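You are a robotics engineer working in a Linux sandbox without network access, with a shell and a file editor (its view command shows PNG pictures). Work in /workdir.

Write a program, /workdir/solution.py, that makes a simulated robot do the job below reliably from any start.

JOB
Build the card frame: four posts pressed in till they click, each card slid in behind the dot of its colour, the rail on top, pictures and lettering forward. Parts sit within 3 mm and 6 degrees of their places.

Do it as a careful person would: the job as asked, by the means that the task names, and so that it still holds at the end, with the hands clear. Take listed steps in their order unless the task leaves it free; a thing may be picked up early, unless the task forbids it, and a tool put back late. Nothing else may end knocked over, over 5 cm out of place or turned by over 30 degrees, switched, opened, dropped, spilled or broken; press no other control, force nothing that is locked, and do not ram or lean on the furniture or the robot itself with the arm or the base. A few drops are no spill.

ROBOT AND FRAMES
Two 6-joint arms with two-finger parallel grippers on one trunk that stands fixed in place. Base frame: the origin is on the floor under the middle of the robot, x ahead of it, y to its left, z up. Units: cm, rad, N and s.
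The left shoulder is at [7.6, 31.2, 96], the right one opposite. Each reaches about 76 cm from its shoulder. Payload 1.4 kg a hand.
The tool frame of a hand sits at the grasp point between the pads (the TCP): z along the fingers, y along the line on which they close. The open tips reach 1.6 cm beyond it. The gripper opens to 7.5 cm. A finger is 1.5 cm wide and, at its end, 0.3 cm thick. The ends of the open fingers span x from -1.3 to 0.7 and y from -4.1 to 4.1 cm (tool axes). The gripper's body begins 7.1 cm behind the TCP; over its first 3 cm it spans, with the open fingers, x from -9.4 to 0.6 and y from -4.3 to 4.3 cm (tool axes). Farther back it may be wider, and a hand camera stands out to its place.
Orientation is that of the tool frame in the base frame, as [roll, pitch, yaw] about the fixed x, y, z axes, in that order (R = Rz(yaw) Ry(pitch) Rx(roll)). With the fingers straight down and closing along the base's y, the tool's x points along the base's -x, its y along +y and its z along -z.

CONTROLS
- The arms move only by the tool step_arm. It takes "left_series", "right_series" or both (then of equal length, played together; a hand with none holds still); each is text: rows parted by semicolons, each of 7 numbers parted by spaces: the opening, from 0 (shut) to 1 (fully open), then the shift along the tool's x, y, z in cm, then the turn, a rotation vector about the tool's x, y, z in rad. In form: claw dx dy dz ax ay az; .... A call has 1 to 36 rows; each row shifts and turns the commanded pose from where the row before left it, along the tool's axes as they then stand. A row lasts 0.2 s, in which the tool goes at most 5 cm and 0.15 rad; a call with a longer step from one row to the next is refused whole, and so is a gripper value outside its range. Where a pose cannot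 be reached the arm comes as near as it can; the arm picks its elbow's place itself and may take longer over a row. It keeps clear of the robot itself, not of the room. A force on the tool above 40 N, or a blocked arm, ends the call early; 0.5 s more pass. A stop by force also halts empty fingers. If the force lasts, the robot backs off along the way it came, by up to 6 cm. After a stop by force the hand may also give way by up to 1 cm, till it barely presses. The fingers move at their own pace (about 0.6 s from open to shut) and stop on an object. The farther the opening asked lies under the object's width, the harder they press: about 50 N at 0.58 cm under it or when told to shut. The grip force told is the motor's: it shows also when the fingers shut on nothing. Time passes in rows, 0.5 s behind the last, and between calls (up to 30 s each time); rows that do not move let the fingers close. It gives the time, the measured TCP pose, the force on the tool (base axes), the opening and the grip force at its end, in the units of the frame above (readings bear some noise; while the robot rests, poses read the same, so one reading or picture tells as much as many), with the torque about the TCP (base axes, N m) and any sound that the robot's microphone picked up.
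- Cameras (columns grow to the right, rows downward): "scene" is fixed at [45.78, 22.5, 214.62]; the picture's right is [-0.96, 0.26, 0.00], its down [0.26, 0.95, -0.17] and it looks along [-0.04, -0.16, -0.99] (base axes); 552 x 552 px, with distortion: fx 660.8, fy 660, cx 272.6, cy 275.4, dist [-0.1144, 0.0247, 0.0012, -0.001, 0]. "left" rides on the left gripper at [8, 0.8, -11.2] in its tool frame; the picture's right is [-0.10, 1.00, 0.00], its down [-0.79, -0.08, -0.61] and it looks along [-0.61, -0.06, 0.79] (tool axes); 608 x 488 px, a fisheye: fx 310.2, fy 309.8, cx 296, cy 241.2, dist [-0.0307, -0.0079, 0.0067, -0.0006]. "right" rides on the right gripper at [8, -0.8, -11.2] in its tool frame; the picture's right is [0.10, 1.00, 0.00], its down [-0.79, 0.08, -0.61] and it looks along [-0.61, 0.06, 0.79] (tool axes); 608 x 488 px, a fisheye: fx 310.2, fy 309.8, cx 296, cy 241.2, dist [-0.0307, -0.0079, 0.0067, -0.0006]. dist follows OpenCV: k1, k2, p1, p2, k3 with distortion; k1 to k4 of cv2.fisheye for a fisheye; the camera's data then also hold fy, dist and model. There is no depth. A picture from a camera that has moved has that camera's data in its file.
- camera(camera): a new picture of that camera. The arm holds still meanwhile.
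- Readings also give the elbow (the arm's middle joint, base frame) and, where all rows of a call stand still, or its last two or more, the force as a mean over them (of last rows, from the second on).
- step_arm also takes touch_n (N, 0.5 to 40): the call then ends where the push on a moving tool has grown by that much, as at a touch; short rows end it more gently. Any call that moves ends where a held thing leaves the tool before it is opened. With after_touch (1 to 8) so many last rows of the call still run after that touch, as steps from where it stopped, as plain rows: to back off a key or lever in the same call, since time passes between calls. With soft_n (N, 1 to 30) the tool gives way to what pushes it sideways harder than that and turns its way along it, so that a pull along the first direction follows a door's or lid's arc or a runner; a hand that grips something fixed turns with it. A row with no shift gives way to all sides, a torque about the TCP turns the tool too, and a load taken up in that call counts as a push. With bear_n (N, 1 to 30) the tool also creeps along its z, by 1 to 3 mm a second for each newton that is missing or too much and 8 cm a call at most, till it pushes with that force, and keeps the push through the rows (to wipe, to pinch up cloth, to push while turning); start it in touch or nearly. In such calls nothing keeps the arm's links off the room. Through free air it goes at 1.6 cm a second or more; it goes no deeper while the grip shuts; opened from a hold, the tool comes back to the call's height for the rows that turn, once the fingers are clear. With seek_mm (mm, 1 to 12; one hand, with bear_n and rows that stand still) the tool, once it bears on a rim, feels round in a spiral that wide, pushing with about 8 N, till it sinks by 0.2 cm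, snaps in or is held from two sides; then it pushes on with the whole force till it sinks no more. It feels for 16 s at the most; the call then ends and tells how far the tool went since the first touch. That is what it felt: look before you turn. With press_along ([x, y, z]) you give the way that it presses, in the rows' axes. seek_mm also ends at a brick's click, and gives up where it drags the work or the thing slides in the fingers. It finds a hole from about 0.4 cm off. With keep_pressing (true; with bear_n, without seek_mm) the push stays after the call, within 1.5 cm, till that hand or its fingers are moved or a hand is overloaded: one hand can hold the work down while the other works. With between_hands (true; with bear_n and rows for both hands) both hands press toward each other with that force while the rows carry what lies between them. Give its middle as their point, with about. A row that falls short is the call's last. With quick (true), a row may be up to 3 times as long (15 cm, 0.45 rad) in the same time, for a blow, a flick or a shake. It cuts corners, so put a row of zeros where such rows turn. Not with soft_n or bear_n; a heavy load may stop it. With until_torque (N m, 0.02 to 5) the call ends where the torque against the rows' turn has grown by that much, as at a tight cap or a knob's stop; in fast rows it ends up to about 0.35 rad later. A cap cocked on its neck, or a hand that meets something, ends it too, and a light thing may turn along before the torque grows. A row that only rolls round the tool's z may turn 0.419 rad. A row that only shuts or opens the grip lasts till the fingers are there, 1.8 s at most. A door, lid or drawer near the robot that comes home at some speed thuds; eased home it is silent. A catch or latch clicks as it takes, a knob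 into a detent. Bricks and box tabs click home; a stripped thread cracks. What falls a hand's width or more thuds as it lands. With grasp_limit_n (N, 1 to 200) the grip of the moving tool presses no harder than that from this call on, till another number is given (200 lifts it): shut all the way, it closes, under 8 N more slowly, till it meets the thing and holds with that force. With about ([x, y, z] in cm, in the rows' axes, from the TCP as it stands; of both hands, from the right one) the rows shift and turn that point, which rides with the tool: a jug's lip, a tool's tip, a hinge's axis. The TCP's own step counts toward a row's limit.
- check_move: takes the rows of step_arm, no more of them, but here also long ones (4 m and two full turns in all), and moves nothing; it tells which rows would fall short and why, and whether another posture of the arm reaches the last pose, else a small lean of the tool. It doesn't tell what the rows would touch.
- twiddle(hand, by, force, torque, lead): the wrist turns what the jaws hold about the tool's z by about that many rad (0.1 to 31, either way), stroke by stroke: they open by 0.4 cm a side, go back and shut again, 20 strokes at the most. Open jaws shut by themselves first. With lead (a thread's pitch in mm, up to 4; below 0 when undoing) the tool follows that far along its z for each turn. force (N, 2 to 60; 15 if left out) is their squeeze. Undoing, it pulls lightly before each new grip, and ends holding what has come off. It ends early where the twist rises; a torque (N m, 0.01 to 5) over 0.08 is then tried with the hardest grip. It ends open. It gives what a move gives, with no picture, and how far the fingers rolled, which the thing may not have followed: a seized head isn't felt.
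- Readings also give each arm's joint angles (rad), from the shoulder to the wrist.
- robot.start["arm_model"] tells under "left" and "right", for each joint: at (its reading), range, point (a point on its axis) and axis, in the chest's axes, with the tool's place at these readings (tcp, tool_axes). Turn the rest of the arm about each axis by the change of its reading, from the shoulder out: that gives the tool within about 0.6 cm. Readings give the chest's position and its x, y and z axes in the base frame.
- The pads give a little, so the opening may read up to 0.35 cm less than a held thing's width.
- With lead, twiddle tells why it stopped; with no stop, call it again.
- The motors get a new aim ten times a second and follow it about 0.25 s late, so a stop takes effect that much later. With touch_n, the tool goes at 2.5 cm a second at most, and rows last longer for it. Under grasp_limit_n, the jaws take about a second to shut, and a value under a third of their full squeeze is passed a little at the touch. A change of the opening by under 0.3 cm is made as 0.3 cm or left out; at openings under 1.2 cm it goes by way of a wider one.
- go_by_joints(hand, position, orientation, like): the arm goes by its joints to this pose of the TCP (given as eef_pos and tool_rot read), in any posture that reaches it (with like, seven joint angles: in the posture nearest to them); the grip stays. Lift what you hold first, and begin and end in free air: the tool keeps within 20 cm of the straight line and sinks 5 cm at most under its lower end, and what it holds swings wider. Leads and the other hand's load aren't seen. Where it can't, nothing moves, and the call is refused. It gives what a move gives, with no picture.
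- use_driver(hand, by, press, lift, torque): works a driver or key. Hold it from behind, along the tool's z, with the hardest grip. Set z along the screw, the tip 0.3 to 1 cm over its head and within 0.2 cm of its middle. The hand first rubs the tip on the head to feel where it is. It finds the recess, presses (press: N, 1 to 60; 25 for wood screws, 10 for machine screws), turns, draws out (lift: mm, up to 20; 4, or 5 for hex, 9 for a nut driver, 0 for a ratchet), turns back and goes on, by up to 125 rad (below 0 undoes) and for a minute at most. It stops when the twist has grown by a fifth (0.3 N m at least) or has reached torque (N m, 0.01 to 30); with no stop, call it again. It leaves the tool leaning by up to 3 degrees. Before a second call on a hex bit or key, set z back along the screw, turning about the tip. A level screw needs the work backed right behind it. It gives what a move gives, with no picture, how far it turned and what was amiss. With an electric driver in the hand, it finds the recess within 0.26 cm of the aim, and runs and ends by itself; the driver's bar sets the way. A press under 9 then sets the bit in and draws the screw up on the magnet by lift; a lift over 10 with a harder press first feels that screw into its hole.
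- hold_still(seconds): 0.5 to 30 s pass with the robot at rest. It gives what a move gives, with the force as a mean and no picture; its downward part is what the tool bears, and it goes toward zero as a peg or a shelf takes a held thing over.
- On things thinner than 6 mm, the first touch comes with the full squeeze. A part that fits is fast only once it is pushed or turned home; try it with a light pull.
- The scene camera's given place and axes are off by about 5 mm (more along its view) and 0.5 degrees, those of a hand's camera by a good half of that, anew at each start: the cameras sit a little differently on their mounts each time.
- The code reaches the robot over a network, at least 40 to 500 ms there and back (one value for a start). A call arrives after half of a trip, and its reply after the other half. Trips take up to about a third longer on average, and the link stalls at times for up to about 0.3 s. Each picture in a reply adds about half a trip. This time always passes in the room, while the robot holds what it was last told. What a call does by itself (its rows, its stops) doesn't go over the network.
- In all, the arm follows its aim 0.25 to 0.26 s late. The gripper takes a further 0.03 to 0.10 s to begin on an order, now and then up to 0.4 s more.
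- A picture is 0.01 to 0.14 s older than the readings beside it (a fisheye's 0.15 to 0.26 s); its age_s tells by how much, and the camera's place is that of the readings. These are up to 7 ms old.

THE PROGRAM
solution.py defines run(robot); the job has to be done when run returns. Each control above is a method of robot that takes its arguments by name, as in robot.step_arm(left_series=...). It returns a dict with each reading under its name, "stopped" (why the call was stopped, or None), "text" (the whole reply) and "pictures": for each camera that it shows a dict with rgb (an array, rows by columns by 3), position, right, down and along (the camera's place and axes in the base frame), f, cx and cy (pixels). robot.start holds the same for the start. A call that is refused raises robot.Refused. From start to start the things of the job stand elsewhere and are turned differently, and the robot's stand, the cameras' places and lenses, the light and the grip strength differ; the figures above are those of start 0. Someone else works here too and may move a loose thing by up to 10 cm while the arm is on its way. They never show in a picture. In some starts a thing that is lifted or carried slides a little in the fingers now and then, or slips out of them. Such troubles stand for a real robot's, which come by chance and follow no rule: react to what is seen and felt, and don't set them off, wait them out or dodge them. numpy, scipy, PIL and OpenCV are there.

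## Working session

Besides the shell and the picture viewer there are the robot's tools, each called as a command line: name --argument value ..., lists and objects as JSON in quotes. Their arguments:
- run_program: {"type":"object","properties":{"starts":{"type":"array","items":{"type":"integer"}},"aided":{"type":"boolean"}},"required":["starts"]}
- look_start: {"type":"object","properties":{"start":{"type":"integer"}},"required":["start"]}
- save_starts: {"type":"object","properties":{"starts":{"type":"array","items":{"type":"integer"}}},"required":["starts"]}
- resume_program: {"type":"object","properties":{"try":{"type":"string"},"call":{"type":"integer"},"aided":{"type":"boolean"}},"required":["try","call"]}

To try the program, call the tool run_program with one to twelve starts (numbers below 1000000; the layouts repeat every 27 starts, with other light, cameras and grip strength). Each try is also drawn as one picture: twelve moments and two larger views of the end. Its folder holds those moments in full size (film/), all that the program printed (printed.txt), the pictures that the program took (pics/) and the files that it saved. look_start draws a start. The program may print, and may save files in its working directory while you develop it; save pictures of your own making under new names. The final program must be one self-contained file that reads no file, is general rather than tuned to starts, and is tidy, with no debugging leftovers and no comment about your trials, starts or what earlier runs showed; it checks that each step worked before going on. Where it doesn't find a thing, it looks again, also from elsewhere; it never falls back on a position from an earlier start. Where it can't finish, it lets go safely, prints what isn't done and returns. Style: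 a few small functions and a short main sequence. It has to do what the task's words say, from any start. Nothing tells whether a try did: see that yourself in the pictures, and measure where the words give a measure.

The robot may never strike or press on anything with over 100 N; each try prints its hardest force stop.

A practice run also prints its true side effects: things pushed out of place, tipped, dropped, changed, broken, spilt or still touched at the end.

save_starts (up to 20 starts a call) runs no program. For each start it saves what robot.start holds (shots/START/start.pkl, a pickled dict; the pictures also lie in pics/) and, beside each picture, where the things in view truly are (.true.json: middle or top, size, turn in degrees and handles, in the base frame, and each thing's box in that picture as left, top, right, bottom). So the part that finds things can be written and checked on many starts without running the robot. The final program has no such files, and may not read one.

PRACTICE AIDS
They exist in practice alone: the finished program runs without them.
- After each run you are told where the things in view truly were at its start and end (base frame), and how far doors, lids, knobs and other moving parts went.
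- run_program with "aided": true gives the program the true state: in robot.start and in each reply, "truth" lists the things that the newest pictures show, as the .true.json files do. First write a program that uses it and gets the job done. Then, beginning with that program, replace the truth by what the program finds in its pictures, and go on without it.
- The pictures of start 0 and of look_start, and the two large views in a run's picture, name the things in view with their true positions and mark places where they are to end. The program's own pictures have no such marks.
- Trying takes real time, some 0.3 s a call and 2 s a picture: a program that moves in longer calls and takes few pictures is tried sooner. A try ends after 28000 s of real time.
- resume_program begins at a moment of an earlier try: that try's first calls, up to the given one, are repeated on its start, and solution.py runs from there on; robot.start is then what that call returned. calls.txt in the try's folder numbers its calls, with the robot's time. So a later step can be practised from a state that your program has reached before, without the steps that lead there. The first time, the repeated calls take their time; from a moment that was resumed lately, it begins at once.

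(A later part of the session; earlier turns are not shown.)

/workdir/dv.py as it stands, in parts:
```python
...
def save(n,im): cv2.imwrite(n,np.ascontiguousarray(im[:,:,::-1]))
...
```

View /workdir/runs/048_start502/film.png

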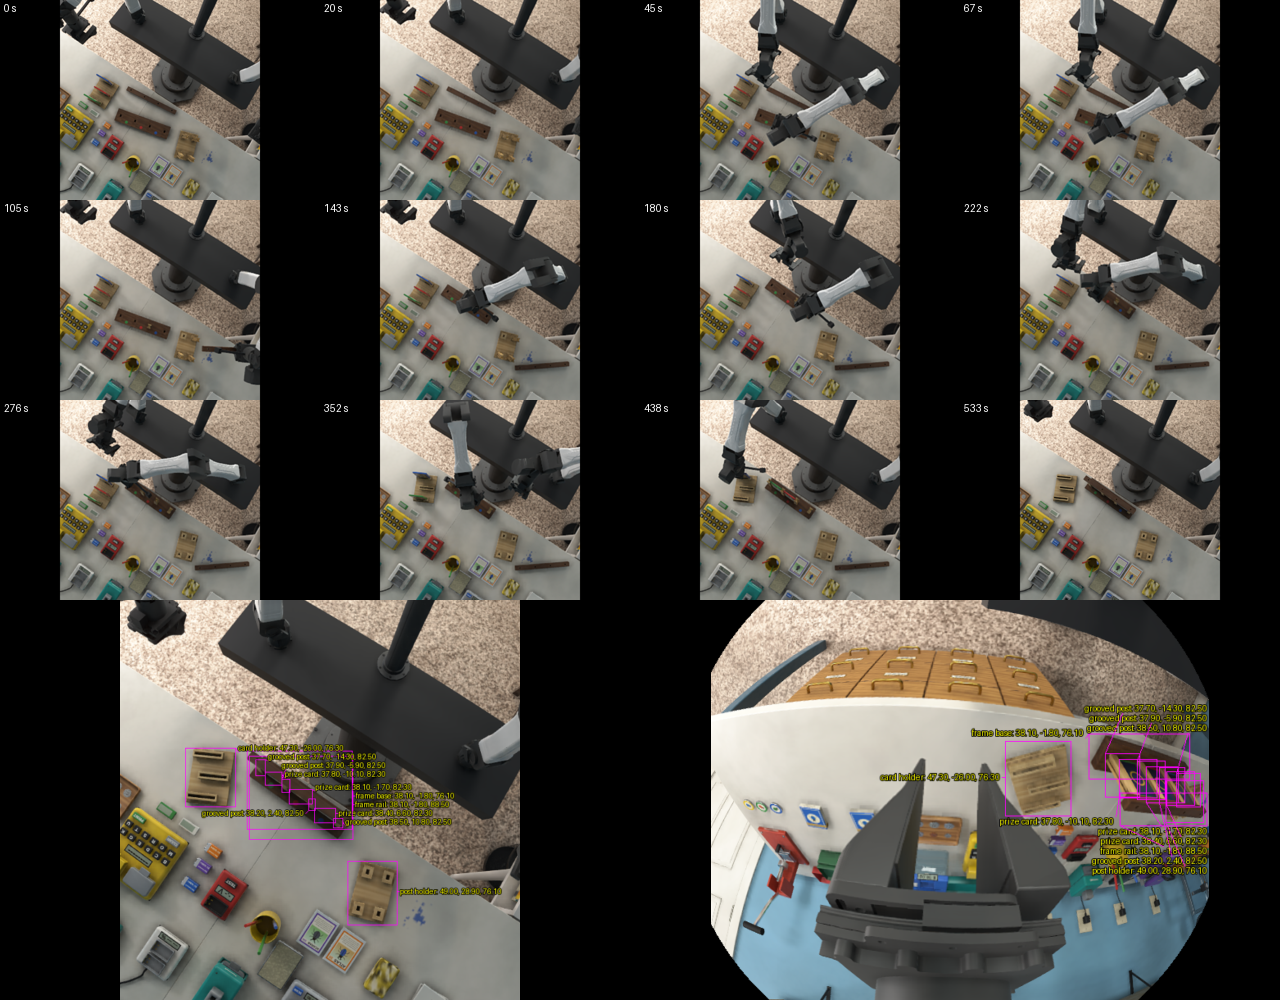

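```bash
cd /workdir && ls runs/048_start502 runs/048_start502/film; ls runs/048_start502/pics | tail -8; for s in runs/048_start5*; do echo "$s: $(cat $s/printed.txt | tr '\n' '|')"; done; df -h . | tail -1
```

```text
runs/048_start502:
calls.txt
film
film.png
pics
printed.txt
solution.py

runs/048_start502/film:
00_0s.png
01_20s.png
02_45s.png
03_67s.png
04_105s.png
05_143s.png
06_180s.png
07_222s.png
08_276s.png
09_352s.png
10_438s.png
11_533s.png
336_left.json
336_left.png
337_right.json
337_right.png
340_left.json
340_left.png
343_right.json
343_right.png
runs/048_start500: 
runs/048_start501: 
runs/048_start502: 
runs/048_start503: Setback: the rail is not where it was|
runs/048_start504: 
runs/048_start505: 
runs/048_start506: 
runs/048_start507: 
runs/048_start508: 
runs/048_start509: 
runs/048_start510: Setback: the right arm was stopped (out of reach)|
runs/048_start511: 
/dev/vda        252G   15G   67G  19% /
```

```bash
cd /workdir && cat runs/048_start502/pics/343_right.json; echo; for s in runs/048_start5*; do echo "$s: $(ls $s/pics/*.png | tail -14 | xargs -n1 basename | tr '\n' ' ')"; done; tail -32 runs/048_start502/calls.txt | cut -c1-150
```

```text
{"position": [13.08, -20.36, 103.93], "right": [-0.3454, 0.9372, -0.0475], "down": [0.4103, 0.1963, 0.8906], "along": [0.844, 0.2881, -0.4524], "f": 310.2, "cx": 296.0, "cy": 241.2, "fy": 309.8, "dist": [-0.0307, -0.0079, 0.0067, -0.0006], "model": "fisheye", "age_s": 0.232}
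runs/048_start500: 333_left.png 336_left.png 339_left.png 343_left.png 348_left.png 349_right.png 353_left.png 354_right.png 359_left.png 360_right.png 368_left.png 369_right.png 372_left.png 375_right.png 
runs/048_start501: 322_left.png 326_left.png 328_left.png 332_left.png 336_left.png 337_right.png 341_left.png 342_right.png 347_left.png 348_right.png 356_left.png 357_right.png 360_left.png 364_right.png 
runs/048_start502: 299_left.png 306_right.png 307_left.png 310_left.png 312_left.png 317_left.png 321_left.png 322_right.png 326_left.png 327_right.png 336_left.png 337_right.png 340_left.png 343_right.png 
runs/048_start503: 308_left.png 312_scene.png 314_left.png 316_left.png 318_left.png 322_left.png 327_left.png 328_right.png 333_left.png 334_right.png 342_left.png 343_right.png 346_left.png 350_right.png 
runs/048_start504: 303_left.png 306_left.png 308_left.png 312_left.png 317_left.png 318_right.png 324_left.png 325_right.png 330_left.png 331_right.png 339_left.png 340_right.png 343_left.png 346_right.png 
runs/048_start505: 326_left.png 334_right.png 335_left.png 338_left.png 341_left.png 345_left.png 351_left.png 352_right.png 356_left.png 357_right.png 366_left.png 367_right.png 370_left.png 373_right.png 
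runs/048_start506: 270_left.png 277_right.png 278_left.png 282_right.png 284_right.png 288_right.png 293_right.png 294_left.png 298_right.png 299_left.png 307_right.png 308_left.png 312_left.png 315_right.png 
runs/048_start507: 233_left.png 240_right.png 241_left.png 245_right.png 247_right.png 251_right.png 255_right.png 256_left.png 261_right.png 262_left.png 270_right.png 271_left.png 275_left.png 278_right.png 
runs/048_start508: 303_left.png 308_left.png 313_left.png 314_right.png 321_left.png 322_right.png 328_left.png 329_right.png 333_left.png 334_right.png 343_left.png 344_right.png 347_left.png 350_right.png 
runs/048_start509: 348_left.png 356_right.png 357_left.png 360_left.png 363_left.png 367_left.png 372_left.png 373_right.png 377_left.png 378_right.png 386_left.png 387_right.png 390_left.png 394_right.png 
runs/048_start510: 268_left.png 276_right.png 277_left.png 280_right.png 282_right.png 286_right.png 291_right.png 292_left.png 296_right.png 297_left.png 306_right.png 307_left.png 310_left.png 313_right.png 
runs/048_start511: 280_left.png 288_right.png 289_left.png 292_left.png 294_left.png 298_left.png 303_left.png 304_right.png 310_left.png 311_right.png 320_left.png 321_right.png 324_left.png 327_right.png 
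271 485.7 s step_arm
272 485.8 s camera
273 488.1 s step_arm
274 490.2 s step_arm
275 491.5 s step_arm
276 491.6 s camera
277 493.9 s step_arm
278 499.1 s step_arm
279 501.4 s step_arm
280 501.5 s camera
281 501.8 s camera
282 504.8 s step_arm
283 506.8 s step_arm
284 508.3 s step_arm
285 508.4 s camera
286 508.7 s camera
287 510.6 s step_arm
288 511.8 s step_arm
289 513.1 s step_arm
290 514.3 s step_arm
291 516.6 s step_arm
292 518.0 s step_arm
293 519.0 s step_arm
294 519.2 s camera
295 519.5 s camera
296 522.1 s step_arm
297 525.2 s step_arm
298 525.3 s camera
299 528.0 s step_arm
300 530.3 s step_arm
301 530.4 s camera
302 533.0 s step_arm
```

```bash
cd /workdir && cat job.py
```

```text
from plan import *

# ---------------------------------------------------------------- the bench

LOOKOUTS = np.array([tool((25, 18, 97), -15, 25), tool((25, -18, 97), 15, 25), tool((28, 48, 98), 0, 25),
                     tool((28, -48, 98), 0, 25), tool((32, -14, 99), -15, 45), tool((32, 14, 99), 15, 45)])


class Bench:
    """The two arms, and what is known of the things on the table."""

    def __init__(self, robot):
        self.robot, self.arms = robot, [Arm(robot, side) for side in ("left", "right")]
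        above = robot.start["pictures"]["scene"]
        self.camera = Thing("camera", None, camera_pose(above), (0.5, 0.5, 0.8, 0.5, 0.5, 0.5))
        self.white = View(above, self.camera).table_colour()
        self.lay_out()

    def lay_out(self):
        self.base, self.rail = make_base(), make_rail()
        self.post_holder = make_holder("post holder", (5, 7.5, 0.8), POST_SEATS, (1.35, 1.55, 2.2))
        self.card_holder = make_holder("card holder", (5.8, 7.8, 1), CARD_SEATS, (4.3, 1, 2.6))
        self.posts = [make_post(self.post_holder, seat) for seat in POST_SEATS]
        self.cards = [make_card(self.card_holder, seat) for seat in CARD_SEATS]
        self.things = [self.base, self.rail, self.post_holder, self.card_holder] + self.posts + self.cards
        self.stages, self.newly_found, self.rail_aside = [], set(), False
        self.way = self.watcher = self.holder_home = None
        self.edge = self.back = self.setbacks = 0

    def loose(self):
        return [t for t in self.things if t.parent is None]

    def placed(self):
        return [task.part for stage in self.stages for task in stage if task.part]

    def open_stages(self):
        return [tasks for stage in self.stages if (tasks := [task for task in stage if not task.part])]

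    def other(self, arm):
        return self.arms[arm is self.arms[0]]

    def go(self, arm, goal):
        arm.follow(route(arm, goal, self.things, self.edge), 3.5 if arm.load else 4.5)

    def park(self, *arms):
        self.watcher = None
        for arm in arms:
            rest = tool((24, 47 * arm.outward, 102), 0, 10)
            if norm(twist(arm.hand.world, rest)[:3]) > 4:
                self.go(arm, rest)

    def travel(self, arm, goal):
        self.park(self.other(arm))
        self.go(arm, goal)

    def watch(self, arm):
        """Have the other hand look on from the side while this one works with its load."""
        spot = vantage(self.other(arm), arm, self.things)
        if spot is not None:
            self.go(self.other(arm), spot)
            self.watcher = self.other(arm)

    def look(self, arm, *wanted):
        """Fit the hands, the load, the loose things and the wanted ones to new pictures, which must bear them out."""
        eyes = [arm] + [self.watcher] * bool(self.watcher)
        views, hands = [eye.view() for eye in eyes], [eye.hand for eye in eyes]
        scene = self.things + hands + [finger for eye in eyes for finger in eye.fingers]
        free = [t for t in scene if t in (*hands, arm.load, *self.loose(), *wanted)]
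        before = [h.world for h in hands]  # DEV
        for eye, view in zip(eyes, views):
            fit([view], scene, [eye.hand], (16, 8) if eye.sightings else (40, 16, 8), starts=4)
        if arm.load:
            arm.load.slack = in_grip(arm.load, *((0.3, 3) if self.watcher else (0.1, 1)))
        fit(views, scene, free, (8, 4, 3) if self.watcher else (4, 3))
        if arm.load and hold(views, scene, arm.load) < (0.8 if self.watcher else 0.5):
            arm.load.local = arm.load.local @ pose((one_off(views, scene, arm.load), 0, 0))
            if search_grip(views, scene, arm.load):
                fit(views, scene, free, (4, 3))
        lines = [Outline(view, scene, 3) for view in views]
        for eye, o, b in zip(eyes, lines, before): shot(eye, o, self, b, wanted, arm.load)  # DEV
        for thing in wanted:
            self.confirm(thing, lines)
        for eye, outline in zip(eyes, lines):
            if outline.agreement(*[t for t in self.things if t is not eye.load])[0] > 0.5:
                eye.learn()
        return views[0]

    def confirm(self, thing, lines):
        """The outlines must bear out the thing and what carries it; less so once a survey has borne them out."""
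        enough, carrier = 0.42 * 0.7 ** self.setbacks, thing.line()[-1]
        for t, slack, share in ((carrier, (1, 0, 0), 1), (carrier, (0, 1, 1), 1), (thing, (1, 1, 1), 0.7)):
            if support(lines, t, (*slack, 0, 0, 0)) < share * enough:
                raise lost(t)
        views, scene = [o.view for o in lines], lines[0].things
        if self.setbacks < 2 and one_off(views, scene, thing):
            raise lost(thing)
        if reverse(views, scene, thing):
            raise Setback("the post lies the other way round")

    def lookout(self, spot, *wanted):
        """A view from this spot that stays good when the hand moves on."""
        arm = self.arms[int(spot[1, 3] < 0)]
        self.travel(arm, spot)
        view = self.look(arm, *wanted)
        view.camera, view.screens = Thing("camera", None, arm.camera.world, FIXED), arm.screens()
        return view

    def survey(self):
        """Make sure of every loose thing: from above, and then from the hands for as long as one is missing."""
        def found(thing):
            if thing in self.posts + self.cards:
                return len(views) > 2 and find(views, thing, self.things)
            return find(views[-1:], thing, self.things)

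        self.park(*self.arms)
        views = [View(self.robot.camera(camera="scene")["pictures"]["scene"], self.camera, self.white)]
        fit(views, self.things, [self.camera], (10, 4, 3), starts=4)
        missing = [t for t in self.loose() if agreement(views, self.things, t) < 0.75]
        self.newly_found.update(missing)
        for spot in (*LOOKOUTS, None):
            missing = [t for t in missing if not found(t)]
            shot(None, Outline(views[-1], self.things, 3), self, None, (), None)  # DEV
            if not missing:
                return
            if spot is not None:
                views.append(self.lookout(spot))
        raise Setback("cannot find the " + " or the ".join(t.name for t in missing))


def lose(thing):
    """Take a thing's model off the table, so that it is looked for again: where it was, and elsewhere."""
    if thing.parent is None or thing.parent.name != "hand":
        thing.seats = [(thing.parent, thing.local)]
    thing.parent, thing.local = None, NOWHERE @ thing.world


def lost(thing):
    lose(thing)
    return Setback(f"the {thing.name} is not where it was")


# ---------------------------------------------------------------- what goes where

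SPREAD = np.linspace(-1, 1, 7)


class Task:
    """One of these parts has to go to one of these seats (poses in the base's frame); `part` is the one that has."""

    def __init__(self, name, parts, seats, grips):
        self.name, self.parts, self.seats, self.grips, self.part = name, parts, np.array(seats), grips, None


def brightness(samples):
    return np.mean(samples, 0)[1]


def sample_colours(bench):
    """The colours of each dot, and of each card's rim and two faces, from as many lookouts as that takes."""
    samples = collections.defaultdict(list)
    for spot in LOOKOUTS[[0, 1, 4, 3, 5]]:
        view = bench.lookout(spot)
        for n, card in enumerate(bench.cards):
            dot_grid = BAYS[n] + 0.4 * SPREAD, -2.2 + 0.4 * SPREAD, [DECK]
            samples["dot", n] += colours(view, bench.things, bench.base, *dot_grid)
            samples["rim", n] += colours(view, bench.things, card, 3.2 * SPREAD, 0.1 * SPREAD, [CARD_HEIGHT])
            for side in (-1, 1):
                samples[side, n] += colours(view, bench.things, card, 2.6 * SPREAD, [0.35 * side], 6 + 3.4 * SPREAD)
        log({k: (len(v), np.mean(v, 0).round(2) if v else 0) for k, v in samples.items()})  # DEV
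        if all(min(len(samples["dot", n]), len(samples["rim", n]), len(samples[-1, n] + samples[1, n])) > 12
               for n in range(3)):
            return samples
    raise Setback("cannot make out the colours")


def list_tasks(bench):
    """Tell the colours of dots and cards and which way the cards face, and list the tasks, stage by stage."""
    samples = sample_colours(bench)
    for n, card in enumerate(bench.cards):
        side = max((-1, 1), key=lambda s: len(samples[s, n]))
        if (brightness(samples[side, n]) > 0.3) != (side < 0):
            card.local = card.local @ HALF_TURN
    dots, rims = ([unit(likeness(np.array(samples[kind, n]))[:, RED:BLUE + 1].mean(0)) for n in range(3)]
                  for kind in ("dot", "rim"))
    order = max(itertools.permutations(range(3)), key=lambda p: sum(a @ rims[n] for a, n in zip(dots, p)))
    plan_stages(bench, [bench.cards[n] for n in order], [("red", "green", "blue")[d.argmax()] for d in dots])


def plan_stages(bench, cards, names):
    bench.stages = [
        [Task("a post", bench.posts, pose((x, 0, DECK)) @ [np.eye(4), HALF_TURN], POST_GRIPS) for x in SOCKETS],
        [Task(f"the {name} card", [card], [pose((x, 0, DECK))], CARD_GRIPS)
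         for name, card, x in zip(names, cards, BAYS)],
        [Task("the rail", [bench.rail], [pose((0, 0, DECK + POST_HEIGHT))], RAIL_GRIPS)]]
    xs = np.concatenate([footprint(t)[:, 0] for t in bench.loose()])
    bench.edge, bench.back = xs.min(), xs.max() + 1.5      # the strip of the table that is set apart for the job
    bench.holder_home = bench.card_holder.world


def read_rail(bench, half_turn):
    """See on which side of the rail its lettered plate is; if not on the model's, give that this half turn."""
    rail, heights = bench.rail, 0.85 + 0.3 * SPREAD
    for spot in LOOKOUTS[np.argsort(abs(LOOKOUTS[:, 1, 3] - rail.world[1, 3]))]:
        view = bench.lookout(spot)
        for side in (-1, 1):
            plate = colours(view, bench.things, rail, 4 * SPREAD, [1.2 * side], heights)
            wood = colours(view, bench.things, rail, (-12, -10, -8, 8, 10, 12), [1.2 * side], heights)
            if len(plate) > 25 and len(wood) > 15:
                log("plate", side, len(plate), len(wood), brightness(plate), brightness(wood))  # DEV
                if (brightness(plate) > 1.3 * brightness(wood)) != (side < 0):
                    rail.local = rail.local @ pose(rail.middle, half_turn) @ pose(-rail.middle)
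                return
    raise Setback("cannot see the lettering of the rail")


def take_stock(bench):
    """Find all things, read what has to be read on them, and open the tasks again whose parts have left their seats."""
    bench.survey()
    if bench.rail in bench.newly_found and bench.rail.parent is None:
        read_rail(bench, (180, 0, 0) if bench.stages else (0, 0, 180))
    bench.newly_found.clear()
    if not bench.stages:
        list_tasks(bench)
    for task in itertools.chain(*bench.stages):
        if task.part and task.part.parent is not bench.base:
            task.part = None


def spare_parts(bench, task):
    return [p for p in task.parts if p not in bench.placed()]


def best_way(bench, task):
    """The way for the part in hand, else for one that has slipped into the task's seat, else the easiest."""
    parts, goals = spare_parts(bench, task), bench.base.world @ task.seats
    if bench.way:
        return onward(bench, bench.way, goals)
    slipped_in = [([part], goal[None]) for part in parts for goal in goals if alike(part.world, goal)]
    return cheapest(bench, task.grips, *(slipped_in + [(parts, goals)])[0])


def toil(bench, thing, moves):
    """What the open tasks would cost, the later stages counting less, if the thing got each of these moves."""
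    total = 0
    for n, stage in enumerate(bench.open_stages()):
        for task in stage:
            parts = spare_parts(bench, task)
            before, after = (moves if t is thing else STAY for t in (parts[0].parent, bench.base))
            for seats in [task.seats] + [np.vstack([t.seats for t in stage])] * (thing is parts[0].parent):
                table = prices(bench, task.grips, parts, bench.base.world @ seats, before, after)
                total += least(table) * (0.4 if n else 1)
    return total


# ---------------------------------------------------------------- handling


def take_hold(bench, way):
    """Close the fingers on a part where it stands."""
    arm, part = way.arm, way.part
    if way.price > FEASIBLE:
        raise Setback(f"the {part.name} or its place is out of reach")
    arm.opening = way.grips.width + PLAY
    bench.travel(arm, raised(part.world @ way.grasp, way.above + 1))
    bench.look(arm, part)
    arm.align(raised(part.world @ way.grasp, way.above + 0.5), 0.6)
    arm.move(raised(part.world @ way.grasp, 0.7), 1.5, touch_n=15)
    bench.look(arm, part)
    arm.hover(raised(part.world @ way.grasp, 0.4), 0.9)
    arm.hover(part.world @ way.grasp, 0.9)
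    arm.align(part.world @ way.grasp, 0.3 + 0.1 * bench.setbacks)
    arm.grip(0)
    log("width", arm.width)  # DEV
    if abs(arm.width + 0.1 - 2 * abs(way.grasp[:3, 1]) @ part.half) > 0.3:
        raise lost(part)


def pick(bench, way):
    """Take a part, and draw it out of its seat unless that is its goal."""
    arm, part = way.arm, way.part
    there, depth = alike(part.world, way.goal), way.grips.rims[0] if part.parent is bench.base else 0
    take_hold(bench, way)
    bench.look(arm)
    off = vector(inverse(part.world @ way.grasp) @ arm.hand.world)
    log("grasp off", off)  # DEV
    part.seats = [(part.parent, part.local)]
    bench.way, arm.load, arm.clicked, part.parent = way, part, False, arm.hand
    part.local = inverse(way.grasp @ pose(off[:3] * (1, 0, 1), off[3:] * (0, 1, 0)))
    if not there:
        arm.move(raised(arm.hand.world, max(depth + 1, 3)), 1)


def let_go(bench, way):
    bench.way = way.arm.load = None
    way.arm.grip(way.grips.width + PLAY)
    way.arm.move(raised(way.arm.hand.world, way.above))


def settle(bench, arm, thing):
    """See where a thing that was just let go has come to stand."""
    thing.slack = on_table(thing, 0.8, 3)
    bench.look(arm, thing)
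    thing.slack = on_table(thing)


def put_down(bench, goal):
    """Set the load on the table. If the goal has it on an edge, it topples and has to be found again."""
    way = bench.way
    arm, part = way.arm, way.part
    bench.travel(arm, raised(goal, 2.5) @ inverse(part.local))
    bench.look(arm)
    arm.hover(raised(goal, 1.2) @ inverse(part.local), 1)
    arm.hover(raised(goal, 0.6) @ inverse(part.local), 0.7)
    arm.sink(1.5)
    if abs(goal[2, :3]).max() < 0.95:
        lose(part)
        bench.way = arm.load = None
        arm.grip(arm.width + 1.2)
        arm.move(pose((0, 0, 0.4) - 4 * unit(arm.hand.world[:3, 2] * (1, 1, 0))) @ arm.hand.world, 0.7)
        withdraw(bench)
        return take_stock(bench)
    log("down", vector(part.world), arm.force)  # DEV
    part.parent, part.local = None, resting(part, part.world)
    let_go(bench, way)
< truncated lines 325-369 >
...ch.look(arm, carrier)
        log("seen", feet().ravel(), vector(inverse(part.local)))  # DEV
        if entered():
            return
        drift += 0.6 * np.clip(feet()[:, :2].mean(0) - target, -0.2, 0.2)
        arm.move(raised(arm.hand.world, rims[0] + 0.4 - feet()[:, 2].min()), 1)
    raise Setback(f"the {part.name} does not go in")


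def push_home(arm, goal, grips):
    """Lower the load to its goal and press it down, harder and harder till it clicks."""
    try:
        arm.move(goal @ inverse(arm.load.local), 1.5, touch_n=18)
        q = arm.aim(goal @ inverse(arm.load.local))
        for force in grips.forces:
            arm.press(q, force)
            log("press", force, twist(goal, arm.load.world), arm.force)  # DEV
            if arm.clicked:
                break
        arm.press(q, 0)
    except Setback:
        if not grips.clicks:    # a post may be wedged by now: it has to stay where it is
            raise


def insert(bench, carrier, seat, grips):
    """Put the load in a seat of the carrier; the fingers stay on it."""
    arm, part = bench.way.arm, bench.way.part
    part.seats = part.seats[:1] + [(carrier, seat)]
    thread(bench, arm, carrier, seat, grips.rims)
    push_home(arm, carrier.world @ seat, grips)
    if grips.clicks and not arm.clicked:      # before it is let go, see that it stands in the socket at least
        bench.look(arm)
        thread(bench, arm, carrier, seat, grips.rims)
    part.parent, part.local, part.slack = carrier, seat, SEATED


def put_back(bench):
    """Return the load to where it was taken from."""
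    way = bench.way
    carrier, seat = way.part.seats[0]
    if carrier is None or carrier.world[2, 3] > NOWHERE[2, 3]:
        return put_down(bench, lowered(way.part, carrier.world @ seat if carrier else seat))
    rims = way.grips.rims if carrier is bench.base else [carrier.high[2] - seat[2, 3] - way.part.low[2]]
    insert(bench, carrier, seat, way.grips._replace(rims=rims, forces=(3,), clicks=False))
    let_go(bench, way)


# ---------------------------------------------------------------- making room


def drag(bench, thing, move, handles, grips):
    """Slide a thing over the table by a part that stands in it."""
    way = min((cheapest(bench, grips, [h], [move @ h.world]) for h in handles), key=lambda w: w.price)
    arm, goal = way.arm, move @ thing.world
    log("DRAG", thing.name, vector(thing.world), vector(goal), way.price, arm.side, vector(way.grasp))  # DEV
    take_hold(bench, way)
    grasp = inverse(thing.world) @ arm.hand.world
    arm.move(goal @ grasp, 0.8, lift=4.5 if thing is bench.base else 0)
    for _ in range(3):
        log("lag", arm.order - arm.q, arm.force, twist(goal @ grasp, arm.hand.world))  # DEV
        rest = twist(arm.hand.world, goal @ grasp) * (1, 1, 0, 0, 0, 1)
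        arm.drive([arm.order + arm.aim(twisted(arm.hand.world, rest)) - arm.q], 0.5)
    log("lag", arm.order - arm.q, arm.force, twist(goal @ grasp, arm.hand.world))  # DEV
    thing.world = resting(thing, arm.hand.world @ inverse(grasp))
    arm.drive([arm.aim(thing.world @ grasp) + arm.sag], 0.5)
    thing.world = resting(thing, arm.hand.world @ inverse(grasp))
    log("dragged", vector(thing.world))  # DEV
    let_go(bench, way)
    settle(bench, arm, thing)
    log("stands", vector(thing.world))  # DEV


def parking(bench, part, ys, turns):
    """Shifts that take a part to bare table, at one of these places along the table's edge."""
    bare = part.distance(np.dstack([GRID, np.full(GRID.shape[:2], TABLE)])) < 4
    for spot in LOOKOUTS[:4]:
        if ys[0] < spot[1, 3] < ys[-1]:
            bare |= bare_table(bench.lookout(spot))
    steps = product(bench.edge + np.arange(1, 16, 1.5), ys, turns) - (*moved(part.world, part.middle)[:2], 0)
    moves = sliding(part, steps)
    points = moved(moves, footprint(part))
    cells = np.clip((points[..., :2] - GRID[0, 0]) / CELL, 0, np.array(bare.shape) - 1).astype(int)
    free = bare[cells[..., 0], cells[..., 1]] & (bench.edge < points[..., 0]) & (points[..., 0] < bench.back)
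    moves = moves[free.all(1) & (gaps(part, moves, [t for t in bench.loose() if t is not part]) > 2.5)]
    if not len(moves):
        raise Setback(f"there is no room to set the {part.name} aside")
    return moves


def set_aside(bench, part, grips, goals, later):
    """Lay a part down at that one of the goals which costs least, now and later."""
    now = least(prices(bench, grips, [part], [np.eye(4)], after=goals, roughly=True))
    ways = [(cheapest(bench, grips, [part], [goals[n]]), later[n]) for n in np.argsort(now + later)[:30]]
    way = min(ways, key=lambda pair: pair[0].price + pair[1])[0]
    log("ASIDE", part.name, len(goals), vector(way.goal), way.price, way.arm.side, vector(way.grasp))  # DEV
    pick(bench, way)
    put_down(bench, way.goal)


def set_rail_aside(bench, frame):
    """Lay the rail where it can be brought onto a frame at `frame` from; if it is not upright, tipped that way."""
    rail, flat = bench.rail, resting(bench.rail, bench.rail.world)
    moves = parking(bench, rail, np.arange(20, 70, 2.5), range(0, 360, 10))
    up = np.round(flat[2, :3])
    roll = np.degrees(np.arctan2(up[1], up[2]))
    tip, shallower = (70, 0.45) if up[2] < 0 else (52 * np.sign(roll), 0)    # no finger may get far under it
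    top = pose(rail.middle + up * (abs(up) @ rail.half + shallower), (-roll, 0, 0)) @ pose((0, 0, -rail.high[2]))
    tipped, upright = lowered(rail, flat @ pose(turn=[(-tip, 0, 0), (-roll, 0, 0)]))
    later = least(prices(bench, RAIL_GRIPS, [rail], frame @ bench.stages[-1][0].seats,
                         moves @ upright @ inverse(rail.world), roughly=True)) + 0.2 * moves[:, 1] @ flat[:, 3]
    for back in (10, 16, 22) if tip else ():      # the hand that tips it needs room to draw back
        behind = moves @ pose(back * unit((tipped @ top)[:3, 2] * (1, 1, 0)))
        later += 4 * np.maximum(3 - gaps(rail, behind, [t for t in bench.things if t is not rail]), 0)
    grips = RAIL_GRIPS._replace(poses=top @ RAIL_GRIPS.poses)
    set_aside(bench, rail, grips, moves @ raised(tipped, 0.7 * bool(tip)), later)


def stand_up(bench, post):
    """Stand a fallen post in a free socket; if no grip does well for that, lay it down more handily first."""
    sockets = [(bench.post_holder, seat) for seat in POST_SEATS] + [(bench.base, (x, 0, DECK)) for x in SOCKETS]
    sockets = [(carrier, pose(seat, (0, 0, turn))) for carrier, seat in sockets for turn in (0, 180)
               if all(norm(p.world[:3, 3] - moved(carrier.world, seat)) > 1 for p in bench.posts)]
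    goals = np.array([carrier.world @ seat for carrier, seat in sockets])
    if cheapest(bench, FALLEN_GRIPS, [post], goals).price > 70:
        spots = parking(bench, post, range(-55, 66, 5), range(0, 360, 20)) @ resting(post, post.world)
        later = least(prices(bench, FALLEN_GRIPS, [post], goals, spots @ inverse(post.world), roughly=True))
        set_aside(bench, post, FALLEN_GRIPS, spots, later)
    way = cheapest(bench, FALLEN_GRIPS, [post], goals)
    log("STAND", vector(post.world), vector(way.goal), way.price, way.arm.side, vector(way.grasp))  # DEV
    pick(bench, way)
    insert(bench, *sockets[norm(goals - way.goal).sum(1).argmin()], FALLEN_GRIPS)
    let_go(bench, way)


def shift(bench, thing, steps, handles, grips, worth):
    """Slide a thing by the one of these steps that eases the open tasks most, if that is worth it."""
    others, steps = [t for t in bench.loose() if t is not thing], np.vstack([(0, 0, 0), steps])
    fixed = [t for t in others if not (thing is bench.base and t is bench.rail and not bench.rail_aside)]
    steps = steps[passable(thing, steps, fixed, bench.edge - 2.5)]
    moves = sliding(thing, steps)
    handling = np.min([least(prices(bench, grips, [h], [h.world], after=moves)) + 3 * norm(h.local[:2, 3])
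                       for h in handles], 0)
    price = toil(bench, thing, moves) + (worth + 0.3 * handling + 0.5 * norm(steps * (1, 1, 0.2))) * steps.any(1)
    free = np.where(passable(thing, steps, others, bench.edge - 2.5), price, np.inf)
    log("shift", thing.name, price[0], price.min(), steps[price.argmin()], free.min(), steps[free.argmin()])  # DEV
    if free.min() > price.min() + 30:
        set_rail_aside(bench, moves[price.argmin()] @ thing.world)
        bench.rail_aside = True
        return shift(bench, thing, steps[1:], handles, grips, worth)
    if free.argmin():
        drag(bench, thing, moves[free.argmin()], handles, grips)


def relay(bench, stage):
    """If neither arm does well with both a card and its bay, have one stand it in a free bay for the other."""
    for task, other in itertools.permutations(stage, 2):
        card, stop = task.parts[0], bench.base.world @ other.seats
        way = cheapest(bench, CARD_GRIPS, [card], stop)
        stood = make_card(bench.base, other.seats[0, :3, 3])
        rest = prices(bench, CARD_GRIPS, [stood], bench.base.world @ task.seats).min()
        if max(way.price, rest) + 30 < best_way(bench, task).price:
            log("RELAY", way.price, rest)  # DEV
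            pick(bench, way)
            insert(bench, bench.base, other.seats[0], CARD_GRIPS)
            return let_go(bench, way)


def nudges(bench):
    """Steps of the card holder after which it still counts as in its place."""
    steps = product(np.arange(-4.2, 0.1, 0.7), range(-3, 4), range(-24, 25, 6))
    away = np.array([twist(bench.holder_home, m) for m in sliding(bench.card_holder, steps) @ bench.card_holder.world])
    return steps[(norm(away[:, :2]) < 4.25) & (abs(away[:, 5]) < 25)]


def bring_in_reach(bench, stage):
    """Draw the base, and if need be the card holder a little, to where the arms can do the tasks."""
    def hardest():
        return max(best_way(bench, task).price for task in stage)

    handles = [p for p in bench.posts if p in bench.placed()]
    if handles and hardest() > 15:
        steps = product(np.arange(-18, 1, 1.5), np.arange(-9, 10, 1.5), range(-24, 25, 8))
        shift(bench, bench.base, steps, handles, HANDLE_GRIPS, 10)
    if all(task.parts[0].parent is bench.card_holder for task in stage):
        if hardest() > 25:
            shift(bench, bench.card_holder, nudges(bench), [task.parts[0] for task in stage], CARD_GRIPS, 25)
        relay(bench, stage)


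# ---------------------------------------------------------------- the job


def check_seat(bench, arm, part):
    """See that the part that was just let go sits all the way down."""
    seat, part.slack = part.local, (0.05, 0.05, 0.3, 0.5, 0.5, 0.5)
    bench.look(arm, part)
    log("placed", vector(inverse(seat) @ part.local))  # DEV
    if abs(moved(inverse(seat) @ part.local, part.skin()) - part.skin())[:, 2].max() > 0.3:
        raise Setback(f"the {part.name} does not sit right")
    part.local, part.slack = seat, SEATED


def rank(bench, way):
    """First what is in the frame already, then what is easy; the first post near the middle, as the base's handle."""
    off_middle = norm(twist(bench.base.world, way.goal)[:2]) * (not bench.placed())
    return not alike(way.part.world, way.goal), way.part.parent is not bench.base, way.price + 4 * off_middle


def tidy_up(bench):
    """Set upright what has fallen over."""
    rail = bench.rail
    for attempt in itertools.count():
        if rail.parent or (rail.world[2, 2] > 0.7 and lies_flat(rail)):
            break
        if attempt > 5:
            raise Setback("the rail does not come upright")
        set_rail_aside(bench, bench.base.world)
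    for post in bench.posts:
        if post.parent is None:
            stand_up(bench, post)


def fit_next(bench, stage):
    """Put the next part of this stage in its place."""
    keep(bench)  # DEV
    if bench.way:
        tasks = [t for t in stage if bench.way.part in t.parts and best_way(bench, t).price < FEASIBLE]
        if not tasks or bench.setbacks > 2:
            return put_back(bench)
        stage = tasks
    else:
        tidy_up(bench)
        bring_in_reach(bench, stage)
    keep(bench)  # DEV
    way, task = min(((best_way(bench, task), task) for task in stage), key=lambda pair: rank(bench, pair[0]))
    seat = inverse(bench.base.world) @ way.goal
    log("TASK", task.name, round(seat[0, 3], 1), way.arm.side, way.price, vector(way.grasp), "t", way.arm.time)  # DEV
    if not bench.way:
        pick(bench, way)
    insert(bench, bench.base, seat, task.grips)
    let_go(bench, way)
    if not task.grips.clicks:
        check_seat(bench, way.arm, way.part)
    elif not way.arm.clicked:
        raise Setback("the post has not clicked")
    task.part, bench.setbacks = way.part, 0


def withdraw(bench):
    """After a setback: note what the hands still hold, and lift them clear."""
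    for arm in bench.arms:
        if arm.slipped():
            log("DROP", arm.load.name, arm.side, vector(arm.hand.world), arm.time)  # DEV
            lose(arm.load)
            bench.way = arm.load = None
        if not arm.load and arm.opening < 2:
            arm.grip(arm.width + PLAY)
        ups = raised(arm.hand.world, np.arange(16.0))
        free = clearance(ups, outline_of(arm), [t for t in bench.things if t is not arm.load]) > 1.5
        height = (free | (arm.room(raised(ups, 1)) < 2)).argmax()
        arm.move(ups[max(height, 4 * (not arm.load and arm.hand.world[2, 3] < TABLE + 15))], 1.5)


def build(bench):
    """Carry on with the job from whatever state things are in, look the frame over, and take the hands away."""
    withdraw(bench)
    take_stock(bench)
    while bench.open_stages():
        fit_next(bench, bench.open_stages()[0])
    for spot in LOOKOUTS[:2]:
        bench.lookout(spot, *bench.placed())
    bench.park(*bench.arms)


def give_up(bench):
    """Return what is held, or else lower it where it is; take the hands away, and tell what is not done."""
    def attempt(step, *arguments, **options):
        try:
            step(*arguments, **options)
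        except (Setback, bench.robot.Refused) as trouble:
            print("While leaving:", trouble)

    attempt(withdraw, bench)
    if bench.way:
        attempt(put_back, bench)
        attempt(withdraw, bench)
    if way := bench.way:
        attempt(way.arm.move, lowered(way.part, way.part.world) @ inverse(way.part.local), touch_n=15)
        attempt(let_go, bench, way)
    attempt(bench.park, *bench.arms)
    left = [task.name for stage in bench.open_stages() for task in stage]
    print("Not done:", ", ".join(left) or ("the last look at the frame" if bench.stages else "the whole frame"))


def run(robot):
    bench = Bench(robot)
    for _ in range(25):
        try:
            return build(bench)
        except (Setback, robot.Refused) as trouble:
            print("Setback:", trouble)
            log("SETBACK", trouble)  # DEV
            keep(bench)  # DEV
            if STOP and STOP in str(trouble): return  # DEV
            bench.setbacks += 1
            if bench.setbacks > 7:
                break
    give_up(bench)
```

```bash
cd /workdir && cat > endview.py <<'EOF'
import sys, glob, json, re, numpy as np, cv2
from PIL import Image
def proj(c, P):
    d = np.array(P) - c["position"]
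    x = np.stack([d @ c["right"], d @ c["down"], d @ c["along"]], -1)
    r = np.hypot(x[:,0], x[:,1]); th = np.arctan2(r, x[:,2]); k = c["dist"]
    td = th*(1+k[0]*th**2+k[1]*th**4+k[2]*th**6+k[3]*th**8)
    return np.stack([c["cx"]+c["f"]*td*x[:,0]/r, c["cy"]+c["fy"]*td*x[:,1]/r], -1)
run = sys.argv[1]
dirs = sorted(glob.glob(f"runs/{run}_start*"))
tiles = []
for d in dirs:
    ps = sorted(glob.glob(d+"/pics/*.png"), key=lambda p:int(p.split('/')[-1].split('_')[0]))[-2:]
    row = []
    for p in ps:
        im = np.array(Image.open(p).convert("RGB"))
        t = im[90:400, 60:560]
        t = cv2.resize(t, None, fx=0.8, fy=0.8, interpolation=cv2.INTER_AREA).copy()
        cv2.putText(t, d.split("start")[1], (5, 20), 0, 0.6, (255,255,0), 2)
        row.append(t)
    tiles.append(np.hstack(row))
while len(tiles) % 2: tiles.append(tiles[0]*0)
Image.fromarray(np.vstack([np.hstack(tiles[i:i+2]) for i in range(0, len(tiles), 2)])).save(f"end_{run}.png")
EOF
python3 endview.py 048
```

```text
(no output)
```

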